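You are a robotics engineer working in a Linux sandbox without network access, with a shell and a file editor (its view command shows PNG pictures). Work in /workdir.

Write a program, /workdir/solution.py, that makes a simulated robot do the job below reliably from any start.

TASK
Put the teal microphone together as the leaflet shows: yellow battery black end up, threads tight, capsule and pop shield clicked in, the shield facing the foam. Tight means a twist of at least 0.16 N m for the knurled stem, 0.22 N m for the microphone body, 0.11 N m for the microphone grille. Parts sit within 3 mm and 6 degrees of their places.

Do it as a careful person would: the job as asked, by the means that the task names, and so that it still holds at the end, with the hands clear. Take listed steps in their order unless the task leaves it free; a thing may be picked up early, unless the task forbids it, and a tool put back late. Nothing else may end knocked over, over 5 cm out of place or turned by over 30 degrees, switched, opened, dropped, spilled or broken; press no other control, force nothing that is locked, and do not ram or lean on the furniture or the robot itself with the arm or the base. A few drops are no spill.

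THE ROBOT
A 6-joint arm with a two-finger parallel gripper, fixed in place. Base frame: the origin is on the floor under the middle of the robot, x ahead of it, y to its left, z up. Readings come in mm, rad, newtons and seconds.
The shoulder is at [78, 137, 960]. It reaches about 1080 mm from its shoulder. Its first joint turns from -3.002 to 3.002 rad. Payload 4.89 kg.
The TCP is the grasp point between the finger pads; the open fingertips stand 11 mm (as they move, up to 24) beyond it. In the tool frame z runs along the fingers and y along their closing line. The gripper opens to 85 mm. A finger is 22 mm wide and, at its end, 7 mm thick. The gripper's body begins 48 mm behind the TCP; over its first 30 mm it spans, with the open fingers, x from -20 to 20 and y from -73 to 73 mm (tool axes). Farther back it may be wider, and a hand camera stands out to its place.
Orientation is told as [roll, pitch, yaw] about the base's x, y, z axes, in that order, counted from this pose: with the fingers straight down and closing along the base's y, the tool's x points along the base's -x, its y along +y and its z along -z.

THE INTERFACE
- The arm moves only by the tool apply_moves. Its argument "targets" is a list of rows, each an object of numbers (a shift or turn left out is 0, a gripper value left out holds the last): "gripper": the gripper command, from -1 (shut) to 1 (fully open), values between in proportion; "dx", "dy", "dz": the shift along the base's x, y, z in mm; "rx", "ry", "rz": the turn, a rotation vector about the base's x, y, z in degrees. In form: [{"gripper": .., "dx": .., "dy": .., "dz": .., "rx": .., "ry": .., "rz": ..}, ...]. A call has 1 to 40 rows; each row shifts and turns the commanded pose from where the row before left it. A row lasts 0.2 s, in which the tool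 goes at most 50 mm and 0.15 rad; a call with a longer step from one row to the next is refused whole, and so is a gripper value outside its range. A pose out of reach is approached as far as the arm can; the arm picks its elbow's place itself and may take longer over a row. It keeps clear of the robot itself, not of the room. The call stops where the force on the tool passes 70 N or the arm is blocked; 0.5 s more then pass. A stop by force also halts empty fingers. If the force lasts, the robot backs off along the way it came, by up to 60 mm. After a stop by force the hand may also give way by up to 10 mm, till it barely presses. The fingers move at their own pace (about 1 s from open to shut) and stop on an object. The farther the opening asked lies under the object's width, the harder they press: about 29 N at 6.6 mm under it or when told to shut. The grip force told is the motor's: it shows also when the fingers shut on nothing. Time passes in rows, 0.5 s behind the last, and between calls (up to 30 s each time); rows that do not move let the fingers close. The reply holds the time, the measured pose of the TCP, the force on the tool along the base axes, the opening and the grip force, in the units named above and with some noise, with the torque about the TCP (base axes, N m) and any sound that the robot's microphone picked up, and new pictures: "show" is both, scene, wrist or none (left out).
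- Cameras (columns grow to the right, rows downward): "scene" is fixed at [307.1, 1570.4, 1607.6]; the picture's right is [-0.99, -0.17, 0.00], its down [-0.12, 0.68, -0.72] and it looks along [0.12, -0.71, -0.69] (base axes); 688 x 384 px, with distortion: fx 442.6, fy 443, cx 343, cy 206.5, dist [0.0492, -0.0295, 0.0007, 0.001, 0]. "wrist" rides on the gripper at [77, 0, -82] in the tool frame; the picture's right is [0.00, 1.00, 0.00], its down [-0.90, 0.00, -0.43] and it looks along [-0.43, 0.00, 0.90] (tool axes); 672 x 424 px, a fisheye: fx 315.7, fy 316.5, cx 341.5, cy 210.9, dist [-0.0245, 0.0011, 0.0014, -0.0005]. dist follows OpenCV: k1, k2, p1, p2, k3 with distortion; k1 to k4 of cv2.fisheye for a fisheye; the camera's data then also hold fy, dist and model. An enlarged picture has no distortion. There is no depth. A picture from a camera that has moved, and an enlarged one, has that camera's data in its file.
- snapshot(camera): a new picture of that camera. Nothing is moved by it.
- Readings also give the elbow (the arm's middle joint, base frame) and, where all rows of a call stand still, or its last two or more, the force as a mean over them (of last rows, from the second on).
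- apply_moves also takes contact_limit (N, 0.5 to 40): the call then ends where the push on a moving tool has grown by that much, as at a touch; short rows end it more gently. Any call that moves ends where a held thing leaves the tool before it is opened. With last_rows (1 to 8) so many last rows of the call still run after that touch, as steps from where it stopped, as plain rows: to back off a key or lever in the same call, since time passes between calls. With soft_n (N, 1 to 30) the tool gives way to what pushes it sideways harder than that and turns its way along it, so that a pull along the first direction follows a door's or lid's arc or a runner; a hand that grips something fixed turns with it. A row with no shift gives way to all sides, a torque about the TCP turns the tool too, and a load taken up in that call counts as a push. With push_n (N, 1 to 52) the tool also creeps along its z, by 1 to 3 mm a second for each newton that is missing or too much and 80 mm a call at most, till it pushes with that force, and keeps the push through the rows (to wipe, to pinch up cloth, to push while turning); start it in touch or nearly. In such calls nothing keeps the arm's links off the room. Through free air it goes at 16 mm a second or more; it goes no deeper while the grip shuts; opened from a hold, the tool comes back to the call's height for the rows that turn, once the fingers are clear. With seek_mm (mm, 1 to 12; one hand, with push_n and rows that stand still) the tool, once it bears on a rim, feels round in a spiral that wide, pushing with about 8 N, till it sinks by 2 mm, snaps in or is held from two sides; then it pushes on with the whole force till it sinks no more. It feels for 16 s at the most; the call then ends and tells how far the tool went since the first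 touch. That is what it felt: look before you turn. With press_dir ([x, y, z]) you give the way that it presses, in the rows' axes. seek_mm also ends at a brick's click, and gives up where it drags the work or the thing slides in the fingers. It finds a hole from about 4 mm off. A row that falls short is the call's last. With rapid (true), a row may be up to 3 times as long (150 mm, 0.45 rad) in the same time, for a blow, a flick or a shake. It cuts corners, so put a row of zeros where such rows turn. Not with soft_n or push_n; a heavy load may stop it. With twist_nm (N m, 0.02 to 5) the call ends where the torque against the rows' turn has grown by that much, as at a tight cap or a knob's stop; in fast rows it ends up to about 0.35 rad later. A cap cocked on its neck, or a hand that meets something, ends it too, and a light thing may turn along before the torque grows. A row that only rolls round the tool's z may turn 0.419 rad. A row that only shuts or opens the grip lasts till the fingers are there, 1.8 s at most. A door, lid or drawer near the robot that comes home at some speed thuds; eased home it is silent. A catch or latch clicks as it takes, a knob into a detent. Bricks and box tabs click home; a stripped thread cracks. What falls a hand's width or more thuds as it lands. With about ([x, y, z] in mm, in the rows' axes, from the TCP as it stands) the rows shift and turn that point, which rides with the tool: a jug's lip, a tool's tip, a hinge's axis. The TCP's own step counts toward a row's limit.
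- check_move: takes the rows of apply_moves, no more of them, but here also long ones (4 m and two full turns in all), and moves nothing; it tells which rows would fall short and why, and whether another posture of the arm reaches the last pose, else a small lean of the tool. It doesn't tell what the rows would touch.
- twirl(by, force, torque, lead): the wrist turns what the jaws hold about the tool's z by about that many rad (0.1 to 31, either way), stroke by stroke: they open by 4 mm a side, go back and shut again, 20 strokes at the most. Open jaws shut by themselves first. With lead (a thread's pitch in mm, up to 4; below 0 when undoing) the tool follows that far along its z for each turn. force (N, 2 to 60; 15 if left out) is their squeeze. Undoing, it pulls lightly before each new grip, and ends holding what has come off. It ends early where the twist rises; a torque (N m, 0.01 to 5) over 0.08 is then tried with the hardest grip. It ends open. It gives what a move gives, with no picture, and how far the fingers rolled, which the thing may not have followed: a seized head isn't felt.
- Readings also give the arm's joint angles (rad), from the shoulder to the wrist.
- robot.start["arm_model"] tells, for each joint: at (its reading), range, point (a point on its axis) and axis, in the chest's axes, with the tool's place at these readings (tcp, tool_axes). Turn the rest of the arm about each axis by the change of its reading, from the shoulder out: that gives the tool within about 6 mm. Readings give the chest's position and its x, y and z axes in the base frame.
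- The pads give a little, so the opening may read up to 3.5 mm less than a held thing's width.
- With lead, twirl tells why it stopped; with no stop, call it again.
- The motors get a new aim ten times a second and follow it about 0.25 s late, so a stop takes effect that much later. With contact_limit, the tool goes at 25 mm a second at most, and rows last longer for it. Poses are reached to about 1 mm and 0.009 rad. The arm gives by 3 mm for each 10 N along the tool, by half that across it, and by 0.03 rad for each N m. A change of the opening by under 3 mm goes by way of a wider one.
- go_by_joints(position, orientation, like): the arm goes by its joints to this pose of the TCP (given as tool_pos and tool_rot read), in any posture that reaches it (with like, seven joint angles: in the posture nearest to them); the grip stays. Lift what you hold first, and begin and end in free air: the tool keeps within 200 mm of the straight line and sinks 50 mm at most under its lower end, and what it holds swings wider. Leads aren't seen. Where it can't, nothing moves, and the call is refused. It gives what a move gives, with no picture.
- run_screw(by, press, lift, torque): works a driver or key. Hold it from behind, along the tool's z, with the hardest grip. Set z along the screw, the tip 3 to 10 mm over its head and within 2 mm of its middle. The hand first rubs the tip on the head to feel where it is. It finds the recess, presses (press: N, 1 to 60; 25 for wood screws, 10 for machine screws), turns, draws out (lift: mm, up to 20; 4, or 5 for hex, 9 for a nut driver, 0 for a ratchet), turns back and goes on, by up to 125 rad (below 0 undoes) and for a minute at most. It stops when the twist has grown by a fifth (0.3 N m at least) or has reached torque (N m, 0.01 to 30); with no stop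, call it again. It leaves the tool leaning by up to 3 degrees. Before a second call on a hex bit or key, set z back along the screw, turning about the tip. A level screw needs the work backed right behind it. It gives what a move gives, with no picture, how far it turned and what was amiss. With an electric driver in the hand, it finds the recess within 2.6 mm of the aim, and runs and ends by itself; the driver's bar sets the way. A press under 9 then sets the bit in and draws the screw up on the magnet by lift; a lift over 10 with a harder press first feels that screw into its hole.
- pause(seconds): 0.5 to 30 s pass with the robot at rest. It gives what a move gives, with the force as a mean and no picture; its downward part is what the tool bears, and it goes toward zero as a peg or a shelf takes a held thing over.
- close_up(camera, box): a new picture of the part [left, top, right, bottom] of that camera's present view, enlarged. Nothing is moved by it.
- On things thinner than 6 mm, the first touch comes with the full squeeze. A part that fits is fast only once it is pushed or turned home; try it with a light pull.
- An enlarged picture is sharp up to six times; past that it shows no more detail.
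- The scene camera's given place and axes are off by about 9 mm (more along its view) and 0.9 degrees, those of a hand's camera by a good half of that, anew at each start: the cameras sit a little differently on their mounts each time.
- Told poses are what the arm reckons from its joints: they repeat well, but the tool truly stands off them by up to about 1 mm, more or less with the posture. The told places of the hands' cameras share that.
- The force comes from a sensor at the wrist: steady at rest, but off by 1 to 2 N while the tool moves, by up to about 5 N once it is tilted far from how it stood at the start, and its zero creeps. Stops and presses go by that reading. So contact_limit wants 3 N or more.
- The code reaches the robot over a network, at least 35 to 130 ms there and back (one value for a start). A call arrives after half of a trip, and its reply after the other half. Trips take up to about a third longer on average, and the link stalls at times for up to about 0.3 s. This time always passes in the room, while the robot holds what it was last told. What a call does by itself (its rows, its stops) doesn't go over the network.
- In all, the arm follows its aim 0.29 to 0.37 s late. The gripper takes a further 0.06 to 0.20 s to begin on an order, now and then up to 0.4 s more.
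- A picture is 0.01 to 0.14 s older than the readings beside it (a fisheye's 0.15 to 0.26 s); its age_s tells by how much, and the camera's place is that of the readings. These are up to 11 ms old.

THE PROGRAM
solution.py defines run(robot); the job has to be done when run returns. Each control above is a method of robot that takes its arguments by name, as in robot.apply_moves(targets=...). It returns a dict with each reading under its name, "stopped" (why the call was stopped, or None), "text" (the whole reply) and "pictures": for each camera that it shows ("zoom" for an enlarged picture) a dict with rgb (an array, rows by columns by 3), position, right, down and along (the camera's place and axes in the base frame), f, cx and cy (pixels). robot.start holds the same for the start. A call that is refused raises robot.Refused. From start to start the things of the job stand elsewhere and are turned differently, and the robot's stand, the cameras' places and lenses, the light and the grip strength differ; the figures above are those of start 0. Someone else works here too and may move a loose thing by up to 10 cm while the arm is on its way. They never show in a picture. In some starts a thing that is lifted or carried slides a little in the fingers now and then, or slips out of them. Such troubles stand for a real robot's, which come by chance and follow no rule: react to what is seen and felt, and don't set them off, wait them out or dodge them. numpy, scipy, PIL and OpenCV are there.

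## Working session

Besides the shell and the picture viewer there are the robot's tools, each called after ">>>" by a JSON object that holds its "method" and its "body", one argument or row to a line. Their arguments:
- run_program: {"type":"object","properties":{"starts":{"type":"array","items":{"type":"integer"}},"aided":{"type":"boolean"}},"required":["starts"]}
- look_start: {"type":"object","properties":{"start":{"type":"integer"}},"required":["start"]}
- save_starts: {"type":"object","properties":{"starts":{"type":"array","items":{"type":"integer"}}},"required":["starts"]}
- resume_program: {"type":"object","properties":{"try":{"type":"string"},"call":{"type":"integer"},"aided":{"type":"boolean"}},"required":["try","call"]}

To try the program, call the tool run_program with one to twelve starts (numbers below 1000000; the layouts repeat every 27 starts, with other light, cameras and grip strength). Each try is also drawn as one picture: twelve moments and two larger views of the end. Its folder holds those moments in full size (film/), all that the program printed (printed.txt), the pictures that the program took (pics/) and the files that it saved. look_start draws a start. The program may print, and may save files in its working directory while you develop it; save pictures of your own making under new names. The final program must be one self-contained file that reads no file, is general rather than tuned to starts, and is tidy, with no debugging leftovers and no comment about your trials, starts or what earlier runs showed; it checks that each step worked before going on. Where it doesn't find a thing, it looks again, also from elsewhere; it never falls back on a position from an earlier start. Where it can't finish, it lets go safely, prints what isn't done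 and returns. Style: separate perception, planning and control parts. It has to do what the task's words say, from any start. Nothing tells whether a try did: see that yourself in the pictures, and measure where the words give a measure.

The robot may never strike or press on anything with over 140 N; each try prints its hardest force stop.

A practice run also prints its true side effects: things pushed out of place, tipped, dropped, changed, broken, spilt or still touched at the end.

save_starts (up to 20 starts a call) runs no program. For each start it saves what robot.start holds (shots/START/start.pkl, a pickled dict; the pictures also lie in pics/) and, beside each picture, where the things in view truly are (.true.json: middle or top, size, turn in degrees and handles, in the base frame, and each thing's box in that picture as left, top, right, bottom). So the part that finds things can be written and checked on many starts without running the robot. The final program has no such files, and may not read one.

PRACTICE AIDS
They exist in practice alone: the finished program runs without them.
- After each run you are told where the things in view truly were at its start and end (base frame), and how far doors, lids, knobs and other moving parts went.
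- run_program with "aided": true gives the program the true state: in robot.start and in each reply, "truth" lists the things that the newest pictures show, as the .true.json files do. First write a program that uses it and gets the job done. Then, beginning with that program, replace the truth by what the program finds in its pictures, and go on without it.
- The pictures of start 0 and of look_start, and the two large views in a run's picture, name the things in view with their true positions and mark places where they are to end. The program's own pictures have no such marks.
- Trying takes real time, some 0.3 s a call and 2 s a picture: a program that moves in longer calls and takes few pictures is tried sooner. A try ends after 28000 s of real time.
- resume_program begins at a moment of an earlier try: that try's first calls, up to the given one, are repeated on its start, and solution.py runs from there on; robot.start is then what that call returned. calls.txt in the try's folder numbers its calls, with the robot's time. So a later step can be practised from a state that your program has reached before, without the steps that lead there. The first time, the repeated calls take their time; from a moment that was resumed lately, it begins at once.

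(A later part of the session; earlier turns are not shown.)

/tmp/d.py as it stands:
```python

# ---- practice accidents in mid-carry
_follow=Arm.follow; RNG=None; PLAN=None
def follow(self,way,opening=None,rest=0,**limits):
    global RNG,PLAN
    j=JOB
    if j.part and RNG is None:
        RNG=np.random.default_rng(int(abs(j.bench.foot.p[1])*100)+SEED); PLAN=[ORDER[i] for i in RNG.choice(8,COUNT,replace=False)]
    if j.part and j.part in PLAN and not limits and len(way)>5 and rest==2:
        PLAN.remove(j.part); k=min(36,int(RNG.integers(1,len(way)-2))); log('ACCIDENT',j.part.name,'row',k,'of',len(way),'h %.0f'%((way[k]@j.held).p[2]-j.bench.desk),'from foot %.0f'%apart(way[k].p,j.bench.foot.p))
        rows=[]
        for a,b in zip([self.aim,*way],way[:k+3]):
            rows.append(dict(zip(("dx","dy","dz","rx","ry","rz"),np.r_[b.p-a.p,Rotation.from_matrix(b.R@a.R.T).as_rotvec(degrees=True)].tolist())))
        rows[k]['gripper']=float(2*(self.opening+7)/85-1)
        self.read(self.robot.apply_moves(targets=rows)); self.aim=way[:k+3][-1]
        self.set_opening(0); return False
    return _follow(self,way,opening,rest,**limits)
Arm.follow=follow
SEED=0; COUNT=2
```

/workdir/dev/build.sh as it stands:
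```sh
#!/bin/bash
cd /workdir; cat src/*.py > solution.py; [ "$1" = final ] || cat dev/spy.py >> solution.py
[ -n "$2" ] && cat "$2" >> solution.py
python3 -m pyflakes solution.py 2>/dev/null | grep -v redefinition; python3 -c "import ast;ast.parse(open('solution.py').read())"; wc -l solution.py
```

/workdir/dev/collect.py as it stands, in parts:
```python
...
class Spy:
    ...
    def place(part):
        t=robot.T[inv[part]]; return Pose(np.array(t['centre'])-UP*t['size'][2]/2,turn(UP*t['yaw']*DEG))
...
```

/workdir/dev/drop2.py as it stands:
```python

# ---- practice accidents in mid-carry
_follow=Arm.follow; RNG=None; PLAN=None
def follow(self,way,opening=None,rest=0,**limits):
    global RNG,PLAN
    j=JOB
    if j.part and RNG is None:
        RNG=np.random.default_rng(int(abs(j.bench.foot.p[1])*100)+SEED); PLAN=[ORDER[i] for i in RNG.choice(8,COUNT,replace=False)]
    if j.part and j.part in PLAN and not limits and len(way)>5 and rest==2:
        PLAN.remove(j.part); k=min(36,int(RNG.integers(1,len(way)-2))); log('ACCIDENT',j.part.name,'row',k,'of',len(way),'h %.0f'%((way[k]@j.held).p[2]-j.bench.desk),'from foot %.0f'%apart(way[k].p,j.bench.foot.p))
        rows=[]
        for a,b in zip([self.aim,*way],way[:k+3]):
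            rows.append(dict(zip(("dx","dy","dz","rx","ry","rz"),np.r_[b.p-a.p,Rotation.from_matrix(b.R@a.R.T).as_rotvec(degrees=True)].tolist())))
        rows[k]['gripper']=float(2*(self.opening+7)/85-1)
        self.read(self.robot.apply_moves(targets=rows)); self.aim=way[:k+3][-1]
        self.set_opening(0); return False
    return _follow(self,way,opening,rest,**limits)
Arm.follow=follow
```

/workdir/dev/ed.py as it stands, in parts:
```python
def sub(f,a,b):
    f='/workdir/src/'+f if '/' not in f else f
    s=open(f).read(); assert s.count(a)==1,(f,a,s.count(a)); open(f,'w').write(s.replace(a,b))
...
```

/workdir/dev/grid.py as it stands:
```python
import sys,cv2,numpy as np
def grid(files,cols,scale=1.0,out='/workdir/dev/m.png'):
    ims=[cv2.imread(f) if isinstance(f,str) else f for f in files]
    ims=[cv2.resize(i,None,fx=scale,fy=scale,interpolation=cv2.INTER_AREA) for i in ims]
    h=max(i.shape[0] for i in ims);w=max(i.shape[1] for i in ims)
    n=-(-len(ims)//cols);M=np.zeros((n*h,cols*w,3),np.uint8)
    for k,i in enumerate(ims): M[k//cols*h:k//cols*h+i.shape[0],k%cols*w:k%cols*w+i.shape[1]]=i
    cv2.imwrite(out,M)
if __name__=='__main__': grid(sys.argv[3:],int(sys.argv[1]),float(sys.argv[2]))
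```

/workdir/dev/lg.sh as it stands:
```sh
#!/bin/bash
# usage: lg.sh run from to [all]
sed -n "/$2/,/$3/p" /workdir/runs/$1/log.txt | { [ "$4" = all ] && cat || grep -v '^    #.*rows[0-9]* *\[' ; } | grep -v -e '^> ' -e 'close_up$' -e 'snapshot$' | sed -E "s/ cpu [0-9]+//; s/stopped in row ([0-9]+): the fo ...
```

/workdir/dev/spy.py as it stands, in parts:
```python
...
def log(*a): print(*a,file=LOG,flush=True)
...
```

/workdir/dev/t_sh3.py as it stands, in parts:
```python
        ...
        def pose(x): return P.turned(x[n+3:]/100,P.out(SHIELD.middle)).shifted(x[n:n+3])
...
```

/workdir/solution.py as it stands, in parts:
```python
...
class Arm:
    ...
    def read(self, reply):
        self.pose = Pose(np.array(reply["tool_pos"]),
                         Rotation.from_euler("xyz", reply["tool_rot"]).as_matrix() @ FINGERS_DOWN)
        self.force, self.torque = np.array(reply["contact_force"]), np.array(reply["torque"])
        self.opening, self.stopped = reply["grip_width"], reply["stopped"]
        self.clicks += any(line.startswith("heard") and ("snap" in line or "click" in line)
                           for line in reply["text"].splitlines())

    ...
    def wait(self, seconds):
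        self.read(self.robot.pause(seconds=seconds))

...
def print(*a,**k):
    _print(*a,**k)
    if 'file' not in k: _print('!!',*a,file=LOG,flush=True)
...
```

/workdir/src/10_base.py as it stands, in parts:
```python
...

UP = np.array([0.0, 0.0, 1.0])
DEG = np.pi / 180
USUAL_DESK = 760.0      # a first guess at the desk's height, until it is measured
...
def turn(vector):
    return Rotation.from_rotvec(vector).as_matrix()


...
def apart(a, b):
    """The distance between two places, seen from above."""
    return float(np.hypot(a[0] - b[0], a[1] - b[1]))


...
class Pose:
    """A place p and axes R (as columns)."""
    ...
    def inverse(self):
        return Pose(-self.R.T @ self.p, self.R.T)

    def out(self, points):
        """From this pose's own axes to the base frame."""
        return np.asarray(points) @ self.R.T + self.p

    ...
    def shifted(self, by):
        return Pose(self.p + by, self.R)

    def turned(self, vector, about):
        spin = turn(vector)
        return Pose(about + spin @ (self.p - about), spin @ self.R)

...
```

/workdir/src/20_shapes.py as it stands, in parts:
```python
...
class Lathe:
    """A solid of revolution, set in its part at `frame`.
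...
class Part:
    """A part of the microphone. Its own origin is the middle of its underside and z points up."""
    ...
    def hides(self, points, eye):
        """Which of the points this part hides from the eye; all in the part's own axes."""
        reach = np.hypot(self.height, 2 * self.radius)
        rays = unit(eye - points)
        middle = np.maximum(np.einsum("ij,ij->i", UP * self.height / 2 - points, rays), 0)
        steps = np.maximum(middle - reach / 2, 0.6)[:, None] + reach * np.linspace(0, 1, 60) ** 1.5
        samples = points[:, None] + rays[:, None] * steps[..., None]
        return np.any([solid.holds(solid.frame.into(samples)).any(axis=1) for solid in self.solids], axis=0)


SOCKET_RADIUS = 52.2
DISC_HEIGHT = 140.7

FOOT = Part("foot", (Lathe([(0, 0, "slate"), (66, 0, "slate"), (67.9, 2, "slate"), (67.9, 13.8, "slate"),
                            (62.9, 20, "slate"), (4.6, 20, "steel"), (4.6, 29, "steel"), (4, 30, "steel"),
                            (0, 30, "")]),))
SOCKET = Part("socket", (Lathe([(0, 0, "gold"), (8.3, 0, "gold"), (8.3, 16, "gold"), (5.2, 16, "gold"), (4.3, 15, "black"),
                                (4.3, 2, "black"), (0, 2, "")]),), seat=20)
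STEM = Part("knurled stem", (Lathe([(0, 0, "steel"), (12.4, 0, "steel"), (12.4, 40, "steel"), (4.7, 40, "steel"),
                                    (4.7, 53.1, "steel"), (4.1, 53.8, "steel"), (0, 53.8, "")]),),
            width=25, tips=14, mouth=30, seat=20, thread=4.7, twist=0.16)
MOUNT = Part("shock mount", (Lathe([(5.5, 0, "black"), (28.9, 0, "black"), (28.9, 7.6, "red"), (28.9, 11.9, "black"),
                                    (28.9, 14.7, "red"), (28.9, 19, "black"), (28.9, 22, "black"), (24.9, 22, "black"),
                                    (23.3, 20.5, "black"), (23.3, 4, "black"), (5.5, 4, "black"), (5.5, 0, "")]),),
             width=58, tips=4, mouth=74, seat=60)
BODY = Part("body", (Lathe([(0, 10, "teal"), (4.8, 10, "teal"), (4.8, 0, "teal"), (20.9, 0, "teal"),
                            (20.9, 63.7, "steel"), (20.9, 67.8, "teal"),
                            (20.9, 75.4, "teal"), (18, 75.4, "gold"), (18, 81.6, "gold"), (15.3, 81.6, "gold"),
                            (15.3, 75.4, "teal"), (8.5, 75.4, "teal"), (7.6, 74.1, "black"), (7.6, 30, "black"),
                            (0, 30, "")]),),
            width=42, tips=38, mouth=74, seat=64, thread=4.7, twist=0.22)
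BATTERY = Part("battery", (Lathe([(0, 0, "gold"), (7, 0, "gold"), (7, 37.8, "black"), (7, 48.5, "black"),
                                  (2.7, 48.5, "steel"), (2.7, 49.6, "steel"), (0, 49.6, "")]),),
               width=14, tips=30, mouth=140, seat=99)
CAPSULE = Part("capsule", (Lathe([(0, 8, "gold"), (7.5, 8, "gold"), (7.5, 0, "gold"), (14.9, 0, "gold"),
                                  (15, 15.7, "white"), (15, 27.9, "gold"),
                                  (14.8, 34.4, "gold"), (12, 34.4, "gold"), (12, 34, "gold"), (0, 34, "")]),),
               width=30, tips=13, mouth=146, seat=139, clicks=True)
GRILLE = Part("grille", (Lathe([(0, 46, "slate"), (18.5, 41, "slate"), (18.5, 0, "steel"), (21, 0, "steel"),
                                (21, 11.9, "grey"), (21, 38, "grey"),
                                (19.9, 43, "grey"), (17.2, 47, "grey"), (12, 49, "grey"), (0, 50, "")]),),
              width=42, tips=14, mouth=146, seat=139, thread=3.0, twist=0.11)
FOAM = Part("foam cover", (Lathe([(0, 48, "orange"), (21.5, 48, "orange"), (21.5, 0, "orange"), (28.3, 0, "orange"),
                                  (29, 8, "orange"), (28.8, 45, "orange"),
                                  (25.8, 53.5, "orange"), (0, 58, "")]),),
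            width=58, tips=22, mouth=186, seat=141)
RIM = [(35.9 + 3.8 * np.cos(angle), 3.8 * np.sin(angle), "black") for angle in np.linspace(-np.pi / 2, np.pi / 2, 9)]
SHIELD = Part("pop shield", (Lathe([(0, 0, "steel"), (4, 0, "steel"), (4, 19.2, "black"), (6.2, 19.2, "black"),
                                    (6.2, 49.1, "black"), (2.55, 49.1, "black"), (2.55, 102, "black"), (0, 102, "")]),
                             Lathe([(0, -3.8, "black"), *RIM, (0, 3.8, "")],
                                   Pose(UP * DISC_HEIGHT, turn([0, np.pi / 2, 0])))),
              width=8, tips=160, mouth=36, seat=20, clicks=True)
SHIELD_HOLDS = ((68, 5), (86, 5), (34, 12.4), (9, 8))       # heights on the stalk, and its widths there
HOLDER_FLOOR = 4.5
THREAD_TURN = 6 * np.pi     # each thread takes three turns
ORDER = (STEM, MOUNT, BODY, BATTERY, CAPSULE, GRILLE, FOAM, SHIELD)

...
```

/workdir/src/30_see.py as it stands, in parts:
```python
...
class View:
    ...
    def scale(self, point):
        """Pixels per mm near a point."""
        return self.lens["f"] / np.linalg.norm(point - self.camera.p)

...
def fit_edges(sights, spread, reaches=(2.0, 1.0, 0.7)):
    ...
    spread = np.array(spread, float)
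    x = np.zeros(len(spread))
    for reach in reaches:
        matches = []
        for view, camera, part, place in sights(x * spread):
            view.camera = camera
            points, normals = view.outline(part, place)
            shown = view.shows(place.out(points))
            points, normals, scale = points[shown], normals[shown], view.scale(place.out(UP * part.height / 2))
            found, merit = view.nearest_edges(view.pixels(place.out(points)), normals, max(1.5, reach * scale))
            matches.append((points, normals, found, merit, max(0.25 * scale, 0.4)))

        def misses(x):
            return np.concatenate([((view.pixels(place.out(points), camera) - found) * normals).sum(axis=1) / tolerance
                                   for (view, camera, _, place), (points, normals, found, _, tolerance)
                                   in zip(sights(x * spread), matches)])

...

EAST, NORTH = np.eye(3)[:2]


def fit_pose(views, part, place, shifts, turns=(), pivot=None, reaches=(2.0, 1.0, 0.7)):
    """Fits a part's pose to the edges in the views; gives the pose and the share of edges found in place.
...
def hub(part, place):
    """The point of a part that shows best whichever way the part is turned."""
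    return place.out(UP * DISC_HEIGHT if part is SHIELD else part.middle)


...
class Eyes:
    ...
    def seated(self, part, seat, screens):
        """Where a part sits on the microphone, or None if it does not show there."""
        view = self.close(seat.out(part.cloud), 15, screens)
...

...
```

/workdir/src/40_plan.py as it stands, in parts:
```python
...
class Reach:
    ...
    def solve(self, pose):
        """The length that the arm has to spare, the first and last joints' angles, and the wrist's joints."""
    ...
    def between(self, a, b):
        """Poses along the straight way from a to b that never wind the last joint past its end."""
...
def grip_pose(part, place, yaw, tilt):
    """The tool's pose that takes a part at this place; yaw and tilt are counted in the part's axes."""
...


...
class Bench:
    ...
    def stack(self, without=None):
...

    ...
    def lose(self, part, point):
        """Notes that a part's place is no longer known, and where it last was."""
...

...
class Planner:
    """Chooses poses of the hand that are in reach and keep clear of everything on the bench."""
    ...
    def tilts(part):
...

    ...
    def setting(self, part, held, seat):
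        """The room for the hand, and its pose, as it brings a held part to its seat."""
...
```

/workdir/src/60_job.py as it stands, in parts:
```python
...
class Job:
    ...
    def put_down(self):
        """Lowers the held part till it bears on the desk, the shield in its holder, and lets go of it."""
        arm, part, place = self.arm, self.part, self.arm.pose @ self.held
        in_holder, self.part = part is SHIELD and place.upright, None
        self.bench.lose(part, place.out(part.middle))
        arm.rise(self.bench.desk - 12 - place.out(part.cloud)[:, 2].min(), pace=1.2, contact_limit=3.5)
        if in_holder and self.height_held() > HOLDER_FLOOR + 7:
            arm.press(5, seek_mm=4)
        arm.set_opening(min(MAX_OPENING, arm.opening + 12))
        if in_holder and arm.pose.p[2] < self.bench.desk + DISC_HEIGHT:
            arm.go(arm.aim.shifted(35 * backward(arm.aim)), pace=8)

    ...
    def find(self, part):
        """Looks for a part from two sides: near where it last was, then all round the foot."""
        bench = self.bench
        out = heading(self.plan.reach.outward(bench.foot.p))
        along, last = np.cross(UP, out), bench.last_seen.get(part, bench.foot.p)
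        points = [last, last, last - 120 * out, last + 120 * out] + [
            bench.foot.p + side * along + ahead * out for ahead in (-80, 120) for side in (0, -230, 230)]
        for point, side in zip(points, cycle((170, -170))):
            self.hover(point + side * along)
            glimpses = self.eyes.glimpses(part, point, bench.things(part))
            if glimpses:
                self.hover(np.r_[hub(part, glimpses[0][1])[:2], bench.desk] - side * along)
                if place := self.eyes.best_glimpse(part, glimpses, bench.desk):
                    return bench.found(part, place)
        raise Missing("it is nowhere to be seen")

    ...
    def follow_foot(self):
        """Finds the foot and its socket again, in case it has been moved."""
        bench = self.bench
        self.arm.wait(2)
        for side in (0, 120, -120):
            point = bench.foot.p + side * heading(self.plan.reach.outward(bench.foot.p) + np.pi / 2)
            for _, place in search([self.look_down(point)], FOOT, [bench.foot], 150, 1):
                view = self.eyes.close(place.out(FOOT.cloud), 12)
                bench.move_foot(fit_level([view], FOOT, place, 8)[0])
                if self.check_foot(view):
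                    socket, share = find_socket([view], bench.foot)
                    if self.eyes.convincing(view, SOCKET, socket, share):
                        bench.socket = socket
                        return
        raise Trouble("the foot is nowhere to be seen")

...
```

```bash
cd /workdir; awk 'length>120{print FILENAME":"FNR": "length": "$0}' src/*.py; for f in src/*.py; do echo "$f: head: $(head -3 $f | cat -A | cut -c1-40 | tr '\n' '|') tail: $(tail -3 $f | cat -A | cut -c1-30 | tr '\n' '|')"; done; cat dev/ed.py; python3 -m pyflakes --version; python3 -m pycodestyle --version; ls runs/012_start4 | head -20; cat runs/012_start4/printed.txt | tail
```

```text
src/20_shapes.py:122: 123: SOCKET = Part("socket", (Lathe([(0, 0, "gold"), (8.3, 0, "gold"), (8.3, 16, "gold"), (5.2, 16, "gold"), (4.3, 15, "black"),
src/30_see.py:106: 129:         angle = np.interp(np.linalg.norm(flat, axis=1), angles * np.polyval([*self.lens["dist"][3::-1], 1], angles ** 2), angles)
src/30_see.py:189: 122:         strength = np.linalg.norm(slopes[..., :3] * normals[:, None, :1] + slopes[..., 3:] * normals[:, None, 1:], axis=2)
src/30_see.py:228: 122:             x = x - np.linalg.solve(slope.T @ (slope * weights[:, None]) + np.eye(len(x)), slope.T @ (weights * miss) + x)
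src/30_see.py:282: 121:     """Fits a part on the desk within `span` of the given place; where its heading shows, also within `sweep` of that."""
src/30_see.py:300: 122:         fits.append(fit_pose([view], part, place, [3 * EAST, 3 * NORTH, 8 * ray], 0.05 * np.eye(3) if guess.lying else (),
src/40_plan.py:167: 121:         return self.pose.turned(UP * spin, before.out(point)).shifted((after.out(point) - before.out(point)) * [1, 1, 0])
src/40_plan.py:301: 121:             ways = chain(product(holds, yaws, (0, -18, 18, -35, 35, -50)), product(ends, yaws + np.pi / 2, (0, -18, 18)))
src/40_plan.py:344: 123:         """A grip on a fallen part and a place for it: a quarter turn more upright, or else where that can be done next."""
src/60_job.py:220: 121:         if part not in bench.loose and part in bench.last_seen and apart(bench.last_seen[part], bench.seat(part).p) < 40:
src/10_base.py: head: """Assembles the teal microphone: stem, |$|The file has five parts: shapes, percept| tail:         return abs(self.R[2, 2|$|$|
src/20_shapes.py: head: # ======================================|$|class Lathe:$| tail:     return np.array(boxes, flo|$|$|
src/30_see.py: head: # ======================================|$|def told_camera(picture):$| tail:         return share > 0.55 an|$|$|
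src/40_plan.py: head: # ======================================|$|class Reach:$| tail:         return run$|$|$|
src/50_ctrl.py: head: # ======================================|$|class Arm:$| tail:         return self.call(self.|$|$|
src/60_job.py: head: # ======================================|$|class Job:$| tail:         print("Stopped. Not mo|    with suppress(Trouble):$|        job.withdraw()$|
def sub(f,a,b):
    f='/workdir/src/'+f if '/' not in f else f
    s=open(f).read(); assert s.count(a)==1,(f,a,s.count(a)); open(f,'w').write(s.replace(a,b))
def between(f,a,b,new):
    f='/workdir/src/'+f if '/' not in f else f
    s=open(f).read(); assert s.count(a)==1,(f,a,s.count(a)); i=s.index(a); j=s.index(b,i+1); open(f,'w').write(s[:i]+new+s[j:])
calls.txt
film
film.png
log.txt
p002.pkl
p004.pkl
p006.pkl
p008.pkl
p010.pkl
p012.pkl
p014.pkl
p016.pkl
p018.pkl
p020.pkl
p022.pkl
p024.pkl
p026.pkl
p028.pkl
p030.pkl
p032.pkl
looking round: the foot shows in too few pictures
The microphone is assembled.
clock 892 calls 433 cpu 158 rss 444
python3.13: No module named pyflakes
python3.13: No module named pycodestyle
```

```bash
cd /workdir; cp -r src dev/src_bak_2025; cat > /tmp/tidy.py <<'EOF'
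exec(open('/workdir/dev/ed.py').read())
between('20_shapes.py','FOOT = Part("foot"','SHIELD_HOLDS =','''FOOT = Part("foot", (Lathe([
    (0, 0, "slate"), (66, 0, "slate"), (67.9, 2, "slate"), (67.9, 13.8, "slate"), (62.9, 20, "slate"),
    (4.6, 20, "steel"), (4.6, 29, "steel"), (4, 30, "steel"), (0, 30, "")]),))
SOCKET = Part("socket", (Lathe([
    (0, 0, "gold"), (8.3, 0, "gold"), (8.3, 16, "gold"), (5.2, 16, "gold"), (4.3, 15, "black"), (4.3, 2, "black"),
    (0, 2, "")]),),
    seat=20)
STEM = Part("knurled stem", (Lathe([
    (0, 0, "steel"), (12.4, 0, "steel"), (12.4, 40, "steel"), (4.7, 40, "steel"), (4.7, 53.1, "steel"),
    (4.1, 53.8, "steel"), (0, 53.8, "")]),),
    width=25, tips=14, mouth=30, seat=20, thread=4.7, twist=0.16)
MOUNT = Part("shock mount", (Lathe([
    (5.5, 0, "black"), (28.9, 0, "black"), (28.9, 7.6, "red"), (28.9, 11.9, "black"), (28.9, 14.7, "red"),
    (28.9, 19, "black"), (28.9, 22, "black"), (24.9, 22, "black"), (23.3, 20.5, "black"), (23.3, 4, "black"),
    (5.5, 4, "black"), (5.5, 0, "")]),),
    width=58, tips=4, mouth=74, seat=60)
BODY = Part("body", (Lathe([
    (0, 10, "teal"), (4.8, 10, "teal"), (4.8, 0, "teal"), (20.9, 0, "teal"), (20.9, 63.7, "steel"),
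    (20.9, 67.8, "teal"), (20.9, 75.4, "teal"), (18, 75.4, "gold"), (18, 81.6, "gold"), (15.3, 81.6, "gold"),
    (15.3, 75.4, "teal"), (8.5, 75.4, "teal"), (7.6, 74.1, "black"), (7.6, 30, "black"), (0, 30, "")]),),
    width=42, tips=38, mouth=74, seat=64, thread=4.7, twist=0.22)
BATTERY = Part("battery", (Lathe([
    (0, 0, "gold"), (7, 0, "gold"), (7, 37.8, "black"), (7, 48.5, "black"), (2.7, 48.5, "steel"),
    (2.7, 49.6, "steel"), (0, 49.6, "")]),),
    width=14, tips=30, mouth=140, seat=99)
CAPSULE = Part("capsule", (Lathe([
    (0, 8, "gold"), (7.5, 8, "gold"), (7.5, 0, "gold"), (14.9, 0, "gold"), (15, 15.7, "white"), (15, 27.9, "gold"),
    (14.8, 34.4, "gold"), (12, 34.4, "gold"), (12, 34, "gold"), (0, 34, "")]),),
    width=30, tips=13, mouth=146, seat=139, clicks=True)
GRILLE = Part("grille", (Lathe([
    (0, 46, "slate"), (18.5, 41, "slate"), (18.5, 0, "steel"), (21, 0, "steel"), (21, 11.9, "grey"),
    (21, 38, "grey"), (19.9, 43, "grey"), (17.2, 47, "grey"), (12, 49, "grey"), (0, 50, "")]),),
    width=42, tips=14, mouth=146, seat=139, thread=3.0, twist=0.11)
FOAM = Part("foam cover", (Lathe([
    (0, 48, "orange"), (21.5, 48, "orange"), (21.5, 0, "orange"), (28.3, 0, "orange"), (29, 8, "orange"),
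    (28.8, 45, "orange"), (25.8, 53.5, "orange"), (0, 58, "")]),),
    width=58, tips=22, mouth=186, seat=141)
STALK = Lathe([
    (0, 0, "steel"), (4, 0, "steel"), (4, 19.2, "black"), (6.2, 19.2, "black"), (6.2, 49.1, "black"),
    (2.55, 49.1, "black"), (2.55, 102, "black"), (0, 102, "")])
RIM = [(35.9 + 3.8 * np.cos(angle), 3.8 * np.sin(angle), "black") for angle in np.linspace(-np.pi / 2, np.pi / 2, 9)]
DISC = Lathe([(0, -3.8, "black"), *RIM, (0, 3.8, "")], Pose(UP * DISC_HEIGHT, turn([0, np.pi / 2, 0])))
SHIELD = Part("pop shield", (STALK, DISC), width=8, tips=160, mouth=36, seat=20, clicks=True)

''')
sub('20_shapes.py','''HOLDER_FLOOR = 4.5
THREAD_TURN = 6 * np.pi     # each thread takes three turns
''','''HOLDER_FLOOR = 4.5          # how far above the desk the shield stands in its holder
THREAD_TURN = 6 * np.pi     # each thread takes three turns
''')
sub('20_shapes.py','''SOCKET_RADIUS = 52.2
DISC_HEIGHT = 140.7
''','''SOCKET_RADIUS = 52.2        # how far the shield's socket is from the middle of the foot
DISC_HEIGHT = 140.7         # how far the middle of the shield's disc is above the end of its stalk
''')
sub('20_shapes.py','''        middle = np.maximum(np.einsum("ij,ij->i", UP * self.height / 2 - points, rays), 0)
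''','''        middle = np.maximum(np.einsum("ij,ij->i", self.middle - points, rays), 0)
''')
sub('30_see.py','''        angle = np.interp(np.linalg.norm(flat, axis=1), angles * np.polyval([*self.lens["dist"][3::-1], 1], angles ** 2), angles)
''','''        radii = angles * np.polyval([*self.lens["dist"][3::-1], 1], angles ** 2)
        angle = np.interp(np.linalg.norm(flat, axis=1), radii, angles)
''')
sub('30_see.py','''        strength = np.linalg.norm(slopes[..., :3] * normals[:, None, :1] + slopes[..., 3:] * normals[:, None, 1:], axis=2)
''','''        across = slopes[..., :3] * normals[:, None, :1] + slopes[..., 3:] * normals[:, None, 1:]
        strength = np.linalg.norm(across, axis=2)
''')
sub('30_see.py','''            x = x - np.linalg.solve(slope.T @ (slope * weights[:, None]) + np.eye(len(x)), slope.T @ (weights * miss) + x)
''','''            stiffness = slope.T @ (slope * weights[:, None]) + np.eye(len(x))
            x = x - np.linalg.solve(stiffness, slope.T @ (weights * miss) + x)
''')
sub('30_see.py','''    """Fits a part on the desk within `span` of the given place; where its heading shows, also within `sweep` of that."""
''','''    """Fits a part on the desk within `span` of the given place and, if its heading shows, within `sweep` of that."""
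''')
sub('30_see.py','''        fits.append(fit_pose([view], part, place, [3 * EAST, 3 * NORTH, 8 * ray], 0.05 * np.eye(3) if guess.lying else (),
                             hub(part, place), (3, 2, 1, 0.7)))
''','''        shifts, turns = [3 * EAST, 3 * NORTH, 8 * ray], 0.05 * np.eye(3) if guess.lying else ()
        fits.append(fit_pose([view], part, place, shifts, turns, hub(part, place), (3, 2, 1, 0.7)))
''')
sub('30_see.py','''view.scale(place.out(UP * part.height / 2))''','''view.scale(place.out(part.middle))''')
sub('30_see.py','''EAST, NORTH = np.eye(3)[:2]


''','')
sub('10_base.py','''UP = np.array([0.0, 0.0, 1.0])
''','''EAST, NORTH, UP = np.eye(3)
''')
sub('40_plan.py','''        return self.pose.turned(UP * spin, before.out(point)).shifted((after.out(point) - before.out(point)) * [1, 1, 0])
''','''        shift = (after.out(point) - before.out(point)) * [1, 1, 0]
        return self.pose.turned(UP * spin, before.out(point)).shifted(shift)
''')
sub('40_plan.py','''            ways = chain(product(holds, yaws, (0, -18, 18, -35, 35, -50)), product(ends, yaws + np.pi / 2, (0, -18, 18)))
''','''            ways = chain(product(holds, yaws, (0, -18, 18, -35, 35, -50)),
                         product(ends, yaws + np.pi / 2, (0, -18, 18)))
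''')
sub('40_plan.py','''        """A grip on a fallen part and a place for it: a quarter turn more upright, or else where that can be done next."""
''','''        """A grip on a fallen part and a place for it: a quarter turn more upright, or else with room for that turn."""
''')
sub('60_job.py','''        bench = self.bench
        if part not in bench.loose and part in bench.last_seen and apart(bench.last_seen[part], bench.seat(part).p) < 40:
            if self.eyes.seated(part, bench.seat(part), bench.stack(part)):
                bench.mounted.append(part)
''','''        bench, seat = self.bench, self.bench.seat(part)
        lost_here = part not in bench.loose and part in bench.last_seen and apart(bench.last_seen[part], seat.p) < 40
        if lost_here and self.eyes.seated(part, seat, bench.stack(part)):
            bench.mounted.append(part)
''')
sub('60_job.py','''        bench = self.bench
        self.arm.wait(2)
        for side in (0, 120, -120):''','''        bench = self.bench
        for side in (0, 120, -120):''')
sub('60_job.py','''            arm.wait(2)
            bench.lose(part''','''            bench.lose(part''')
EOF
python3 /tmp/tidy.py; awk 'length>120{print FILENAME":"FNR": "length": "$0}' src/*.py; dev/build.sh final
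cat > dev/unused.py <<'EOF'
import ast,re,sys
s=open('/workdir/solution.py').read(); t=ast.parse(s)
names=set()
for n in ast.walk(t):
    if isinstance(n,(ast.FunctionDef,ast.ClassDef)): names.add(n.name)
    elif isinstance(n,(ast.Import,ast.ImportFrom)): names|={a.asname or a.name for a in n.names}
    elif isinstance(n,ast.Name) and isinstance(n.ctx,ast.Store): names.add(n.id)
    elif isinstance(n,ast.Attribute) and isinstance(n.ctx,ast.Store): names.add(n.attr)
for k in sorted(names):
    if len(re.findall(r'\b'+k+r'\b',s))<2 and not k.startswith('__'): print('unused',k)
for f in ast.walk(t):
    if isinstance(f,ast.FunctionDef):
        st={n.id for n in ast.walk(f) if isinstance(n,ast.Name) and isinstance(n.ctx,ast.Store)}|{a.arg for a in f.args.args}
        ld={n.id for n in ast.walk(f) if isinstance(n,ast.Name) and isinstance(n.ctx,ast.Load)}
        for k in st-ld-{'_','self'}: print('local',f.name,k)
EOF
python3 dev/unused.py; grep -n "wait" solution.py; grep -n "foot_turn" runs/0*/log.txt | grep "<" | awk '{print $1,$3}' | grep -v " 0.0" | head
```

```text
1892 solution.py
1356:    def wait(self, seconds):
1731:            arm.wait(0.5)
runs/012_start4/log.txt:194:< -10.0
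```

```bash
cd /workdir; cat > dev/forceturn.py <<'EOF'

# ---- practice: always turn the foot a little
_ft=Planner.foot_turn
def foot_turn(self):
    a=_ft(self)
    if a: return a
    grips = [grip_pose(SHIELD, Pose(np.zeros(3)), np.pi / 2, tilt).inverse() for tilt in self.tilts(SHIELD)]
    for angle in np.array([20,-20,10,-10][::1 if int(abs(self.bench.foot.p[1]))%2 else -1])*DEG:
        seat = self.bench.seat(SHIELD).turned(UP * angle, self.bench.foot.p)
        if any(self.setting(SHIELD, held, seat.shifted(UP * 8))[0] > 10 for held in grips):
            log('FORCED TURN',angle/DEG); return angle
    return 0.0
Planner.foot_turn=foot_turn
EOF
(cat dev/drop2.py dev/forceturn.py; echo "SEED=1; COUNT=2") > /tmp/d.py; dev/build.sh dev /tmp/d.py
```

```text
2014 solution.py
```

>>> {"method": "run_program", "body": {
  "starts": [55,58,59,60,61,62,63],
  "aided": true
}}

```text
start 55: the program ran to its end; ended at 1139 s after 590 calls; force stops 0; side effects: none; picture: runs/021_start55/film.png
truly, at the start (base frame, mm): round microphone foot middle [457.0, 613.0, 778.0], turned -161.0 degrees; shock mount middle [513.0, 410.0, 771.0], turned -128.0 degrees; yellow battery middle [695.0, 424.0, 785.0], turned -156.0 degrees; foam cover middle [298.0, 788.0, 789.0], turned -51.0 degrees; knurled stem middle [219.0, 721.0, 787.0], turned -63.0 degrees; microphone body middle [272.0, 687.0, 801.0], turned -76.0 degrees; microphone capsule middle [672.0, 545.0, 777.0], turned 100.0 degrees; microphone grille middle [372.0, 719.0, 785.0], turned -41.0 degrees; pop shield middle [625.0, 480.0, 855.0], turned 52.0 degrees
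truly, at the end (base frame, mm): round microphone foot middle [457.0, 613.0, 778.0], turned -177.0 degrees; shock mount middle [456.0, 613.0, 831.0], turned -117.0 degrees; foam cover middle [457.0, 613.0, 930.0], turned -123.0 degrees; knurled stem middle [457.0, 613.0, 807.0], turned -167.0 degrees; microphone body middle [457.0, 613.0, 865.0], turned -110.0 degrees; pop shield middle [405.0, 610.0, 871.0], turned -177.0 degrees; wooden parts holder middle [607.0, 463.0, 770.0], turned -38.0 degrees; usb stick middle [608.0, 693.0, 764.0], turned -25.0 degrees
truly, parts that move: racing game case lid turns from 0 (shut) to 115 (open) degrees: 115 at the start, 115 to 115 on the way, 115 at the end; puzzle game case lid turns from 0 (shut) to 115 (open) degrees: 108 at the start, 108 to 108 on the way, 108 at the end
shock mount: it slipped out of the fingers
battery: it slipped out of the fingers
grille: it slipped out of the fingers
The microphone is assembled.
clock 1139 calls 590 cpu 228 rss 628

start 58: the program ran to its end; ended at 604 s after 292 calls; force stops 0; side effects: none; picture: runs/021_start58/film.png
truly, at the start (base frame, mm): round microphone foot middle [578.0, 678.0, 778.0], turned 33.0 degrees; shock mount middle [649.0, 542.0, 771.0], turned 109.0 degrees; yellow battery middle [791.0, 549.0, 785.0], turned 34.0 degrees; foam cover middle [468.0, 811.0, 789.0], turned -105.0 degrees; knurled stem middle [701.0, 622.0, 787.0], turned -77.0 degrees; microphone body middle [388.0, 717.0, 801.0], turned 60.0 degrees; microphone capsule middle [589.0, 472.0, 777.0], turned 129.0 degrees; microphone grille middle [450.0, 625.0, 785.0], turned 11.0 degrees; pop shield middle [745.0, 435.0, 855.0], turned 23.0 degrees
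truly, at the end (base frame, mm): round microphone foot middle [579.0, 678.0, 778.0], turned 9.0 degrees; shock mount middle [620.0, 603.0, 782.0], turned 116.0 degrees; yellow battery middle [791.0, 549.0, 785.0], turned 34.0 degrees; foam cover middle [468.0, 811.0, 789.0], turned -105.0 degrees; knurled stem middle [579.0, 678.0, 807.0], turned -86.0 degrees; microphone body middle [388.0, 717.0, 801.0], turned 60.0 degrees; microphone capsule middle [589.0, 472.0, 777.0], turned 129.0 degrees; microphone grille middle [450.0, 625.0, 785.0], turned 11.0 degrees; pop shield middle [745.0, 435.0, 855.0], turned 23.0 degrees; usb stick middle [714.0, 728.0, 764.0], turned -25.0 degrees; wooden parts holder middle [720.0, 429.0, 770.0], turned -67.0 degrees
truly, parts that move: puzzle game case lid turns from 0 (shut) to 115 (open) degrees: 108 at the start, 108 to 108 on the way, 108 at the end; racing game case lid turns from 0 (shut) to 115 (open) degrees: 115 at the start, 115 to 115 on the way, 115 at the end
shock mount: it slipped out of the fingers
shock mount: it is nowhere to be seen
Stopped. Not mounted: shock mount, body, battery, capsule, grille, foam cover, pop shield.
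clock 604 calls 292 cpu 304 rss 547

start 59: the program ran to its end; ended at 865 s after 394 calls; force stops 0; side effects: none; picture: runs/021_start59/film.png
truly, at the start (base frame, mm): round microphone foot middle [484.0, 619.0, 778.0], turned 65.0 degrees; shock mount middle [573.0, 492.0, 771.0], turned 36.0 degrees; yellow battery middle [709.0, 393.0, 785.0], turned 82.0 degrees; foam cover middle [346.0, 696.0, 789.0], turned -66.0 degrees; knurled stem middle [319.0, 596.0, 787.0], turned 73.0 degrees; microphone body middle [385.0, 537.0, 801.0], turned -58.0 degrees; microphone capsule middle [826.0, 373.0, 777.0], turned 68.0 degrees; microphone grille middle [418.0, 740.0, 785.0], turned -60.0 degrees; pop shield middle [701.0, 484.0, 855.0], turned 50.0 degrees
truly, at the end (base frame, mm): round microphone foot middle [484.0, 619.0, 778.0], turned 88.0 degrees; shock mount middle [484.0, 619.0, 831.0], turned 83.0 degrees; foam cover middle [485.0, 620.0, 930.0], turned -78.0 degrees; knurled stem middle [484.0, 619.0, 807.0], turned 62.0 degrees; microphone body middle [484.0, 619.0, 865.0], turned -59.0 degrees; pop shield middle [486.0, 671.0, 871.0], turned 88.0 degrees; usb stick middle [643.0, 658.0, 764.0], turned -25.0 degrees; wooden parts holder middle [682.0, 467.0, 770.0], turned -40.0 degrees
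truly, parts that move: racing game case lid turns from 0 (shut) to 115 (open) degrees: 115 at the start, 115 to 115 on the way, 115 at the end; puzzle game case lid turns from 0 (shut) to 115 (open) degrees: 108 at the start, 108 to 108 on the way, 108 at the end
body: it slipped out of the fingers
The microphone is assembled.
clock 864 calls 394 cpu 141 rss 573

start 60: the program ran to its end; ended at 757 s after 382 calls; force stops 0; side effects: none; picture: runs/021_start60/film.png
truly, at the start (base frame, mm): round microphone foot middle [618.0, 620.0, 778.0], turned 27.0 degrees; shock mount middle [772.0, 540.0, 771.0], turned 17.0 degrees; yellow battery middle [528.0, 510.0, 785.0], turned 79.0 degrees; foam cover middle [428.0, 766.0, 789.0], turned -39.0 degrees; knurled stem middle [471.0, 641.0, 787.0], turned -138.0 degrees; microphone body middle [355.0, 716.0, 801.0], turned 47.0 degrees; microphone capsule middle [723.0, 488.0, 777.0], turned 128.0 degrees; microphone grille middle [486.0, 714.0, 785.0], turned 122.0 degrees; pop shield middle [763.0, 394.0, 855.0], turned 57.0 degrees; wooden parts holder middle [746.0, 375.0, 770.0], turned -33.0 degrees
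truly, at the end (base frame, mm): round microphone foot middle [618.0, 621.0, 778.0], turned 10.0 degrees; shock mount middle [619.0, 622.0, 831.0], turned 22.0 degrees; foam cover middle [619.0, 621.0, 930.0], turned -111.0 degrees; knurled stem middle [618.0, 621.0, 807.0], turned -164.0 degrees; microphone body middle [618.0, 621.0, 865.0], turned 4.0 degrees; pop shield middle [669.0, 630.0, 871.0], turned -170.0 degrees; usb stick middle [750.0, 693.0, 764.0], turned -25.0 degrees; wooden parts holder middle [746.0, 375.0, 770.0], turned -33.0 degrees
truly, parts that move: racing game case lid turns from 0 (shut) to 115 (open) degrees: 115 at the start, 115 to 115 on the way, 115 at the end; puzzle game case lid turns from 0 (shut) to 115 (open) degrees: 108 at the start, 108 to 108 on the way, 108 at the end
battery: it slipped out of the fingers
capsule: it slipped out of the fingers
The microphone is assembled.
clock 757 calls 382 cpu 100 rss 547

start 61: the program ran to its end; ended at 933 s after 464 calls; force stops 0; side effects: none; picture: runs/021_start61/film.png
truly, at the start (base frame, mm): round microphone foot middle [518.0, 565.0, 778.0], turned 42.0 degrees; shock mount middle [608.0, 435.0, 771.0], turned 62.0 degrees; yellow battery middle [575.0, 380.0, 785.0], turned 159.0 degrees; foam cover middle [394.0, 715.0, 789.0], turned 24.0 degrees; knurled stem middle [367.0, 624.0, 787.0], turned -93.0 degrees; microphone body middle [292.0, 638.0, 801.0], turned 14.0 degrees; microphone capsule middle [656.0, 301.0, 777.0], turned 166.0 degrees; microphone grille middle [454.0, 464.0, 785.0], turned 161.0 degrees; pop shield middle [747.0, 408.0, 855.0], turned 22.0 degrees
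truly, at the end (base frame, mm): round microphone foot middle [513.0, 565.0, 778.0], turned 26.0 degrees; shock mount middle [513.0, 565.0, 831.0], turned 83.0 degrees; foam cover middle [513.0, 566.0, 930.0], turned -14.0 degrees; knurled stem middle [513.0, 565.0, 807.0], turned -85.0 degrees; microphone body middle [513.0, 565.0, 865.0], turned -126.0 degrees; pop shield middle [560.0, 588.0, 872.0], turned 27.0 degrees; usb stick middle [679.0, 622.0, 764.0], turned -25.0 degrees
truly, parts that move: racing game case lid turns from 0 (shut) to 115 (open) degrees: 115 at the start, 115 to 115 on the way, 115 at the end; puzzle game case lid turns from 0 (shut) to 115 (open) degrees: 108 at the start, 108 to 108 on the way, 108 at the end
body: it slipped out of the fingers
battery: it slipped out of the fingers
battery: it slipped out of the fingers
The microphone is assembled.
clock 932 calls 464 cpu 142 rss 591

start 62: the program ran to its end; ended at 795 s after 377 calls; force stops 0; side effects: none; picture: runs/021_start62/film.png
truly, at the start (base frame, mm): round microphone foot middle [486.0, 605.0, 778.0], turned -46.0 degrees; shock mount middle [589.0, 488.0, 771.0], turned -67.0 degrees; yellow battery middle [670.0, 347.0, 785.0], turned 72.0 degrees; foam cover middle [321.0, 657.0, 789.0], turned -133.0 degrees; knurled stem middle [524.0, 431.0, 787.0], turned -162.0 degrees; microphone body middle [358.0, 797.0, 801.0], turned 89.0 degrees; microphone capsule middle [337.0, 557.0, 777.0], turned 47.0 degrees; microphone grille middle [387.0, 706.0, 785.0], turned 166.0 degrees; pop shield middle [663.0, 401.0, 855.0], turned 59.0 degrees
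truly, at the end (base frame, mm): round microphone foot middle [486.0, 606.0, 778.0], turned -23.0 degrees; shock mount middle [486.0, 606.0, 831.0], turned -96.0 degrees; foam cover middle [487.0, 605.0, 930.0], turned -86.0 degrees; knurled stem middle [486.0, 606.0, 807.0], turned 178.0 degrees; microphone body middle [486.0, 606.0, 865.0], turned 84.0 degrees; pop shield middle [534.0, 586.0, 871.0], turned 158.0 degrees; usb stick middle [643.0, 658.0, 764.0], turned -25.0 degrees; wooden parts holder middle [646.0, 381.0, 770.0], turned -31.0 degrees
truly, parts that move: racing game case lid turns from 0 (shut) to 115 (open) degrees: 115 at the start, 115 to 115 on the way, 115 at the end; puzzle game case lid turns from 0 (shut) to 115 (open) degrees: 108 at the start, 108 to 108 on the way, 108 at the end; flying game case lid turns from 0 (shut) to 115 (open) degrees: 112 at the start, 112 to 112 on the way, 112 at the end
body: it slipped out of the fingers
foam cover: it slipped out of the fingers
The microphone is assembled.
clock 795 calls 377 cpu 91 rss 546

start 63: the program ran to its end; ended at 633 s after 299 calls; force stops 0; side effects: none; picture: runs/021_start63/film.png
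truly, at the start (base frame, mm): round microphone foot middle [503.0, 672.0, 778.0], turned 46.0 degrees; shock mount middle [539.0, 513.0, 771.0], turned 79.0 degrees; yellow battery middle [457.0, 559.0, 785.0], turned -13.0 degrees; foam cover middle [337.0, 799.0, 789.0], turned 126.0 degrees; knurled stem middle [366.0, 599.0, 787.0], turned 111.0 degrees; microphone body middle [393.0, 752.0, 801.0], turned -126.0 degrees; microphone capsule middle [606.0, 398.0, 777.0], turned 130.0 degrees; microphone grille middle [342.0, 699.0, 785.0], turned 125.0 degrees; pop shield middle [703.0, 475.0, 855.0], turned 75.0 degrees
truly, at the end (base frame, mm): round microphone foot middle [503.0, 673.0, 778.0], turned 29.0 degrees; shock mount middle [522.0, 598.0, 784.0], turned 88.0 degrees; yellow battery middle [457.0, 559.0, 785.0], turned -13.0 degrees; foam cover middle [337.0, 799.0, 789.0], turned 126.0 degrees; knurled stem middle [503.0, 673.0, 807.0], turned 102.0 degrees; microphone body middle [393.0, 752.0, 801.0], turned -126.0 degrees; microphone capsule middle [606.0, 398.0, 777.0], turned 130.0 degrees; microphone grille middle [342.0, 699.0, 785.0], turned 125.0 degrees; pop shield middle [703.0, 475.0, 855.0], turned 75.0 degrees; usb stick middle [643.0, 728.0, 764.0], turned -25.0 degrees
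truly, parts that move: racing game case lid turns from 0 (shut) to 115 (open) degrees: 115 at the start, 115 to 115 on the way, 115 at the end; puzzle game case lid turns from 0 (shut) to 115 (open) degrees: 108 at the start, 108 to 108 on the way, 108 at the end
knurled stem: it slipped out of the fingers
shock mount: it slipped out of the fingers
shock mount: it is nowhere to be seen
Stopped. Not mounted: shock mount, body, battery, capsule, grille, foam cover, pop shield.
clock 633 calls 299 cpu 322 rss 550
```

```bash
cd /workdir; for s in 58 63; do echo == $s; grep -n "ACCIDENT\|^!!" runs/021_start$s/log.txt; done; W=170 dev/lg.sh runs/021_start63 'ACCIDENT shock' 'nowhere' | head -90; ls runs/021_start63/pics | tail -5; ls runs/021_start63/film; cat dev/common.py
```

```text
== 58
190:ACCIDENT shock mount row 4 of 7 h 96 from foot 61
193:!! shock mount: it slipped out of the fingers
587:!! shock mount: it is nowhere to be seen
591:!! Stopped. Not mounted: shock mount, body, battery, capsule, grille, foam cover, pop shield.
593:!! clock 604 calls 292 cpu 304 rss 547
== 63
83:ACCIDENT knurled stem row 2 of 6 h 52 from foot 93
86:!! knurled stem: it slipped out of the fingers
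248:ACCIDENT shock mount row 4 of 7 h 96 from foot 65
251:!! shock mount: it slipped out of the fingers
596:!! shock mount: it is nowhere to be seen
600:!! Stopped. Not mounted: shock mount, body, battery, capsule, grille, foam cover, pop shield.
602:!! clock 633 calls 299 cpu 322 rss 550
336_zoom.png
337_zoom.json
337_zoom.png
338_zoom.json
338_zoom.png
00_0s.png
01_28s.png
02_77s.png
03_105s.png
04_136s.png
05_174s.png
06_208s.png
07_267s.png
08_335s.png
09_418s.png
10_524s.png
11_633s.png
import sys,pickle,glob,os,time
sys.path.insert(0,'/workdir/dev')
from grid import grid as montage
exec(''.join(open(f).read() for f in sorted(glob.glob('/workdir/src/[1-5]*.py'))))
NAMES={'round microphone foot':FOOT,'knurled stem':STEM,'shock mount':MOUNT,'microphone body':BODY,'yellow battery':BATTERY,'microphone capsule':CAPSULE,'microphone grille':GRILLE,'foam cover':FOAM,'pop shield':SHIELD}
INV={v:k for k,v in NAMES.items()}; BYN={p.name:p for p in INV}
SETS=sorted(glob.glob('/workdir/runs/00[89]_*/data.pkl'))
def load(f): return pickle.load(open(f,'rb'))
def sid(f): return f.split('start')[-1].split('/')[0]
def tplace(d,part):
    t=d['truth'][INV[part]]; return Pose(np.array(t['centre'])-UP*t['size'][2]/2,turn(UP*t['yaw']*DEG))
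def mkview(d,err=None,white=None):
    v=View(d['pic'],(Pose(*d['tool']),d['w']) if d['tag']!='scene' else None,white); v.camera=v.told@err if err else v.told; v.rgb=d['pic']['rgb']; return v
def draw(v,part,place,im=None,col=(0,255,0)):
    im=np.ascontiguousarray(np.uint8(255*(v.rgb/255)**.7)[:,:,::-1]) if im is None else im
    pts,n=v.outline(part,place); P=place.out(pts); s=v.shows(P)
    for u,ok in zip(v.pixels(P),s): cv2.circle(im,tuple(np.int32(u*16)),20,col if ok else (0,0,255),-1,cv2.LINE_AA,4)
    return im
def cal(f):
    e=pickle.load(open(f'/workdir/dev/cal{sid(f)}.pkl','rb')); return Pose(*e[:2]),e[2]
np.set_printoptions(suppress=True,linewidth=200)

def loadstate(f):
    s=load(f); P=lambda t:Pose(*t)
    b=Bench(P(s['foot']),P(s['socket']),s['others'],{BYN[k]:P(v) for k,v in s['loose'].items()},[BYN[n] for n in s['mounted']])
    st=s['start']; pose=Pose(np.array(st['tool_pos']),Rotation.from_euler('xyz',st['tool_rot']).as_matrix()@FINGERS_DOWN)
    pl=Planner(Reach(st),pose.inverse()@told_camera(st['pictures']['wrist'])); pl.bench=b
    return s,pl
def plot_map(pl,centre,size=400,extra=()):
    k=900/(2*size); im=np.full((900,900,3),255,np.uint8); b=pl.bench
    def px(p): return (int(450-(p[1]-centre[1])*k),int(450-(p[0]-centre[0])*k))
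    for p in b.others[np.argsort(b.others[:,2])]:
        c=cv2.applyColorMap(np.uint8([[np.clip((p[2]-b.desk)/300*255,0,255)]]),cv2.COLORMAP_JET)[0,0].tolist(); cv2.circle(im,px(p),2,c,-1)
    for part,place in b.things():
        cv2.circle(im,px(place.p),int(part.radius*k),(0,0,0),1); cv2.putText(im,part.name[:9],px(place.p),0,.4,(0,0,0))
    for p in extra: cv2.circle(im,px(p),2,(255,0,255),-1)
    return im
Pose.lean=property(lambda s:float(np.arccos(np.clip(s.R[2,2],-1,1))))sed: can't read /workdir/runs/runs/021_start63/log.txt: No such file or directory
```

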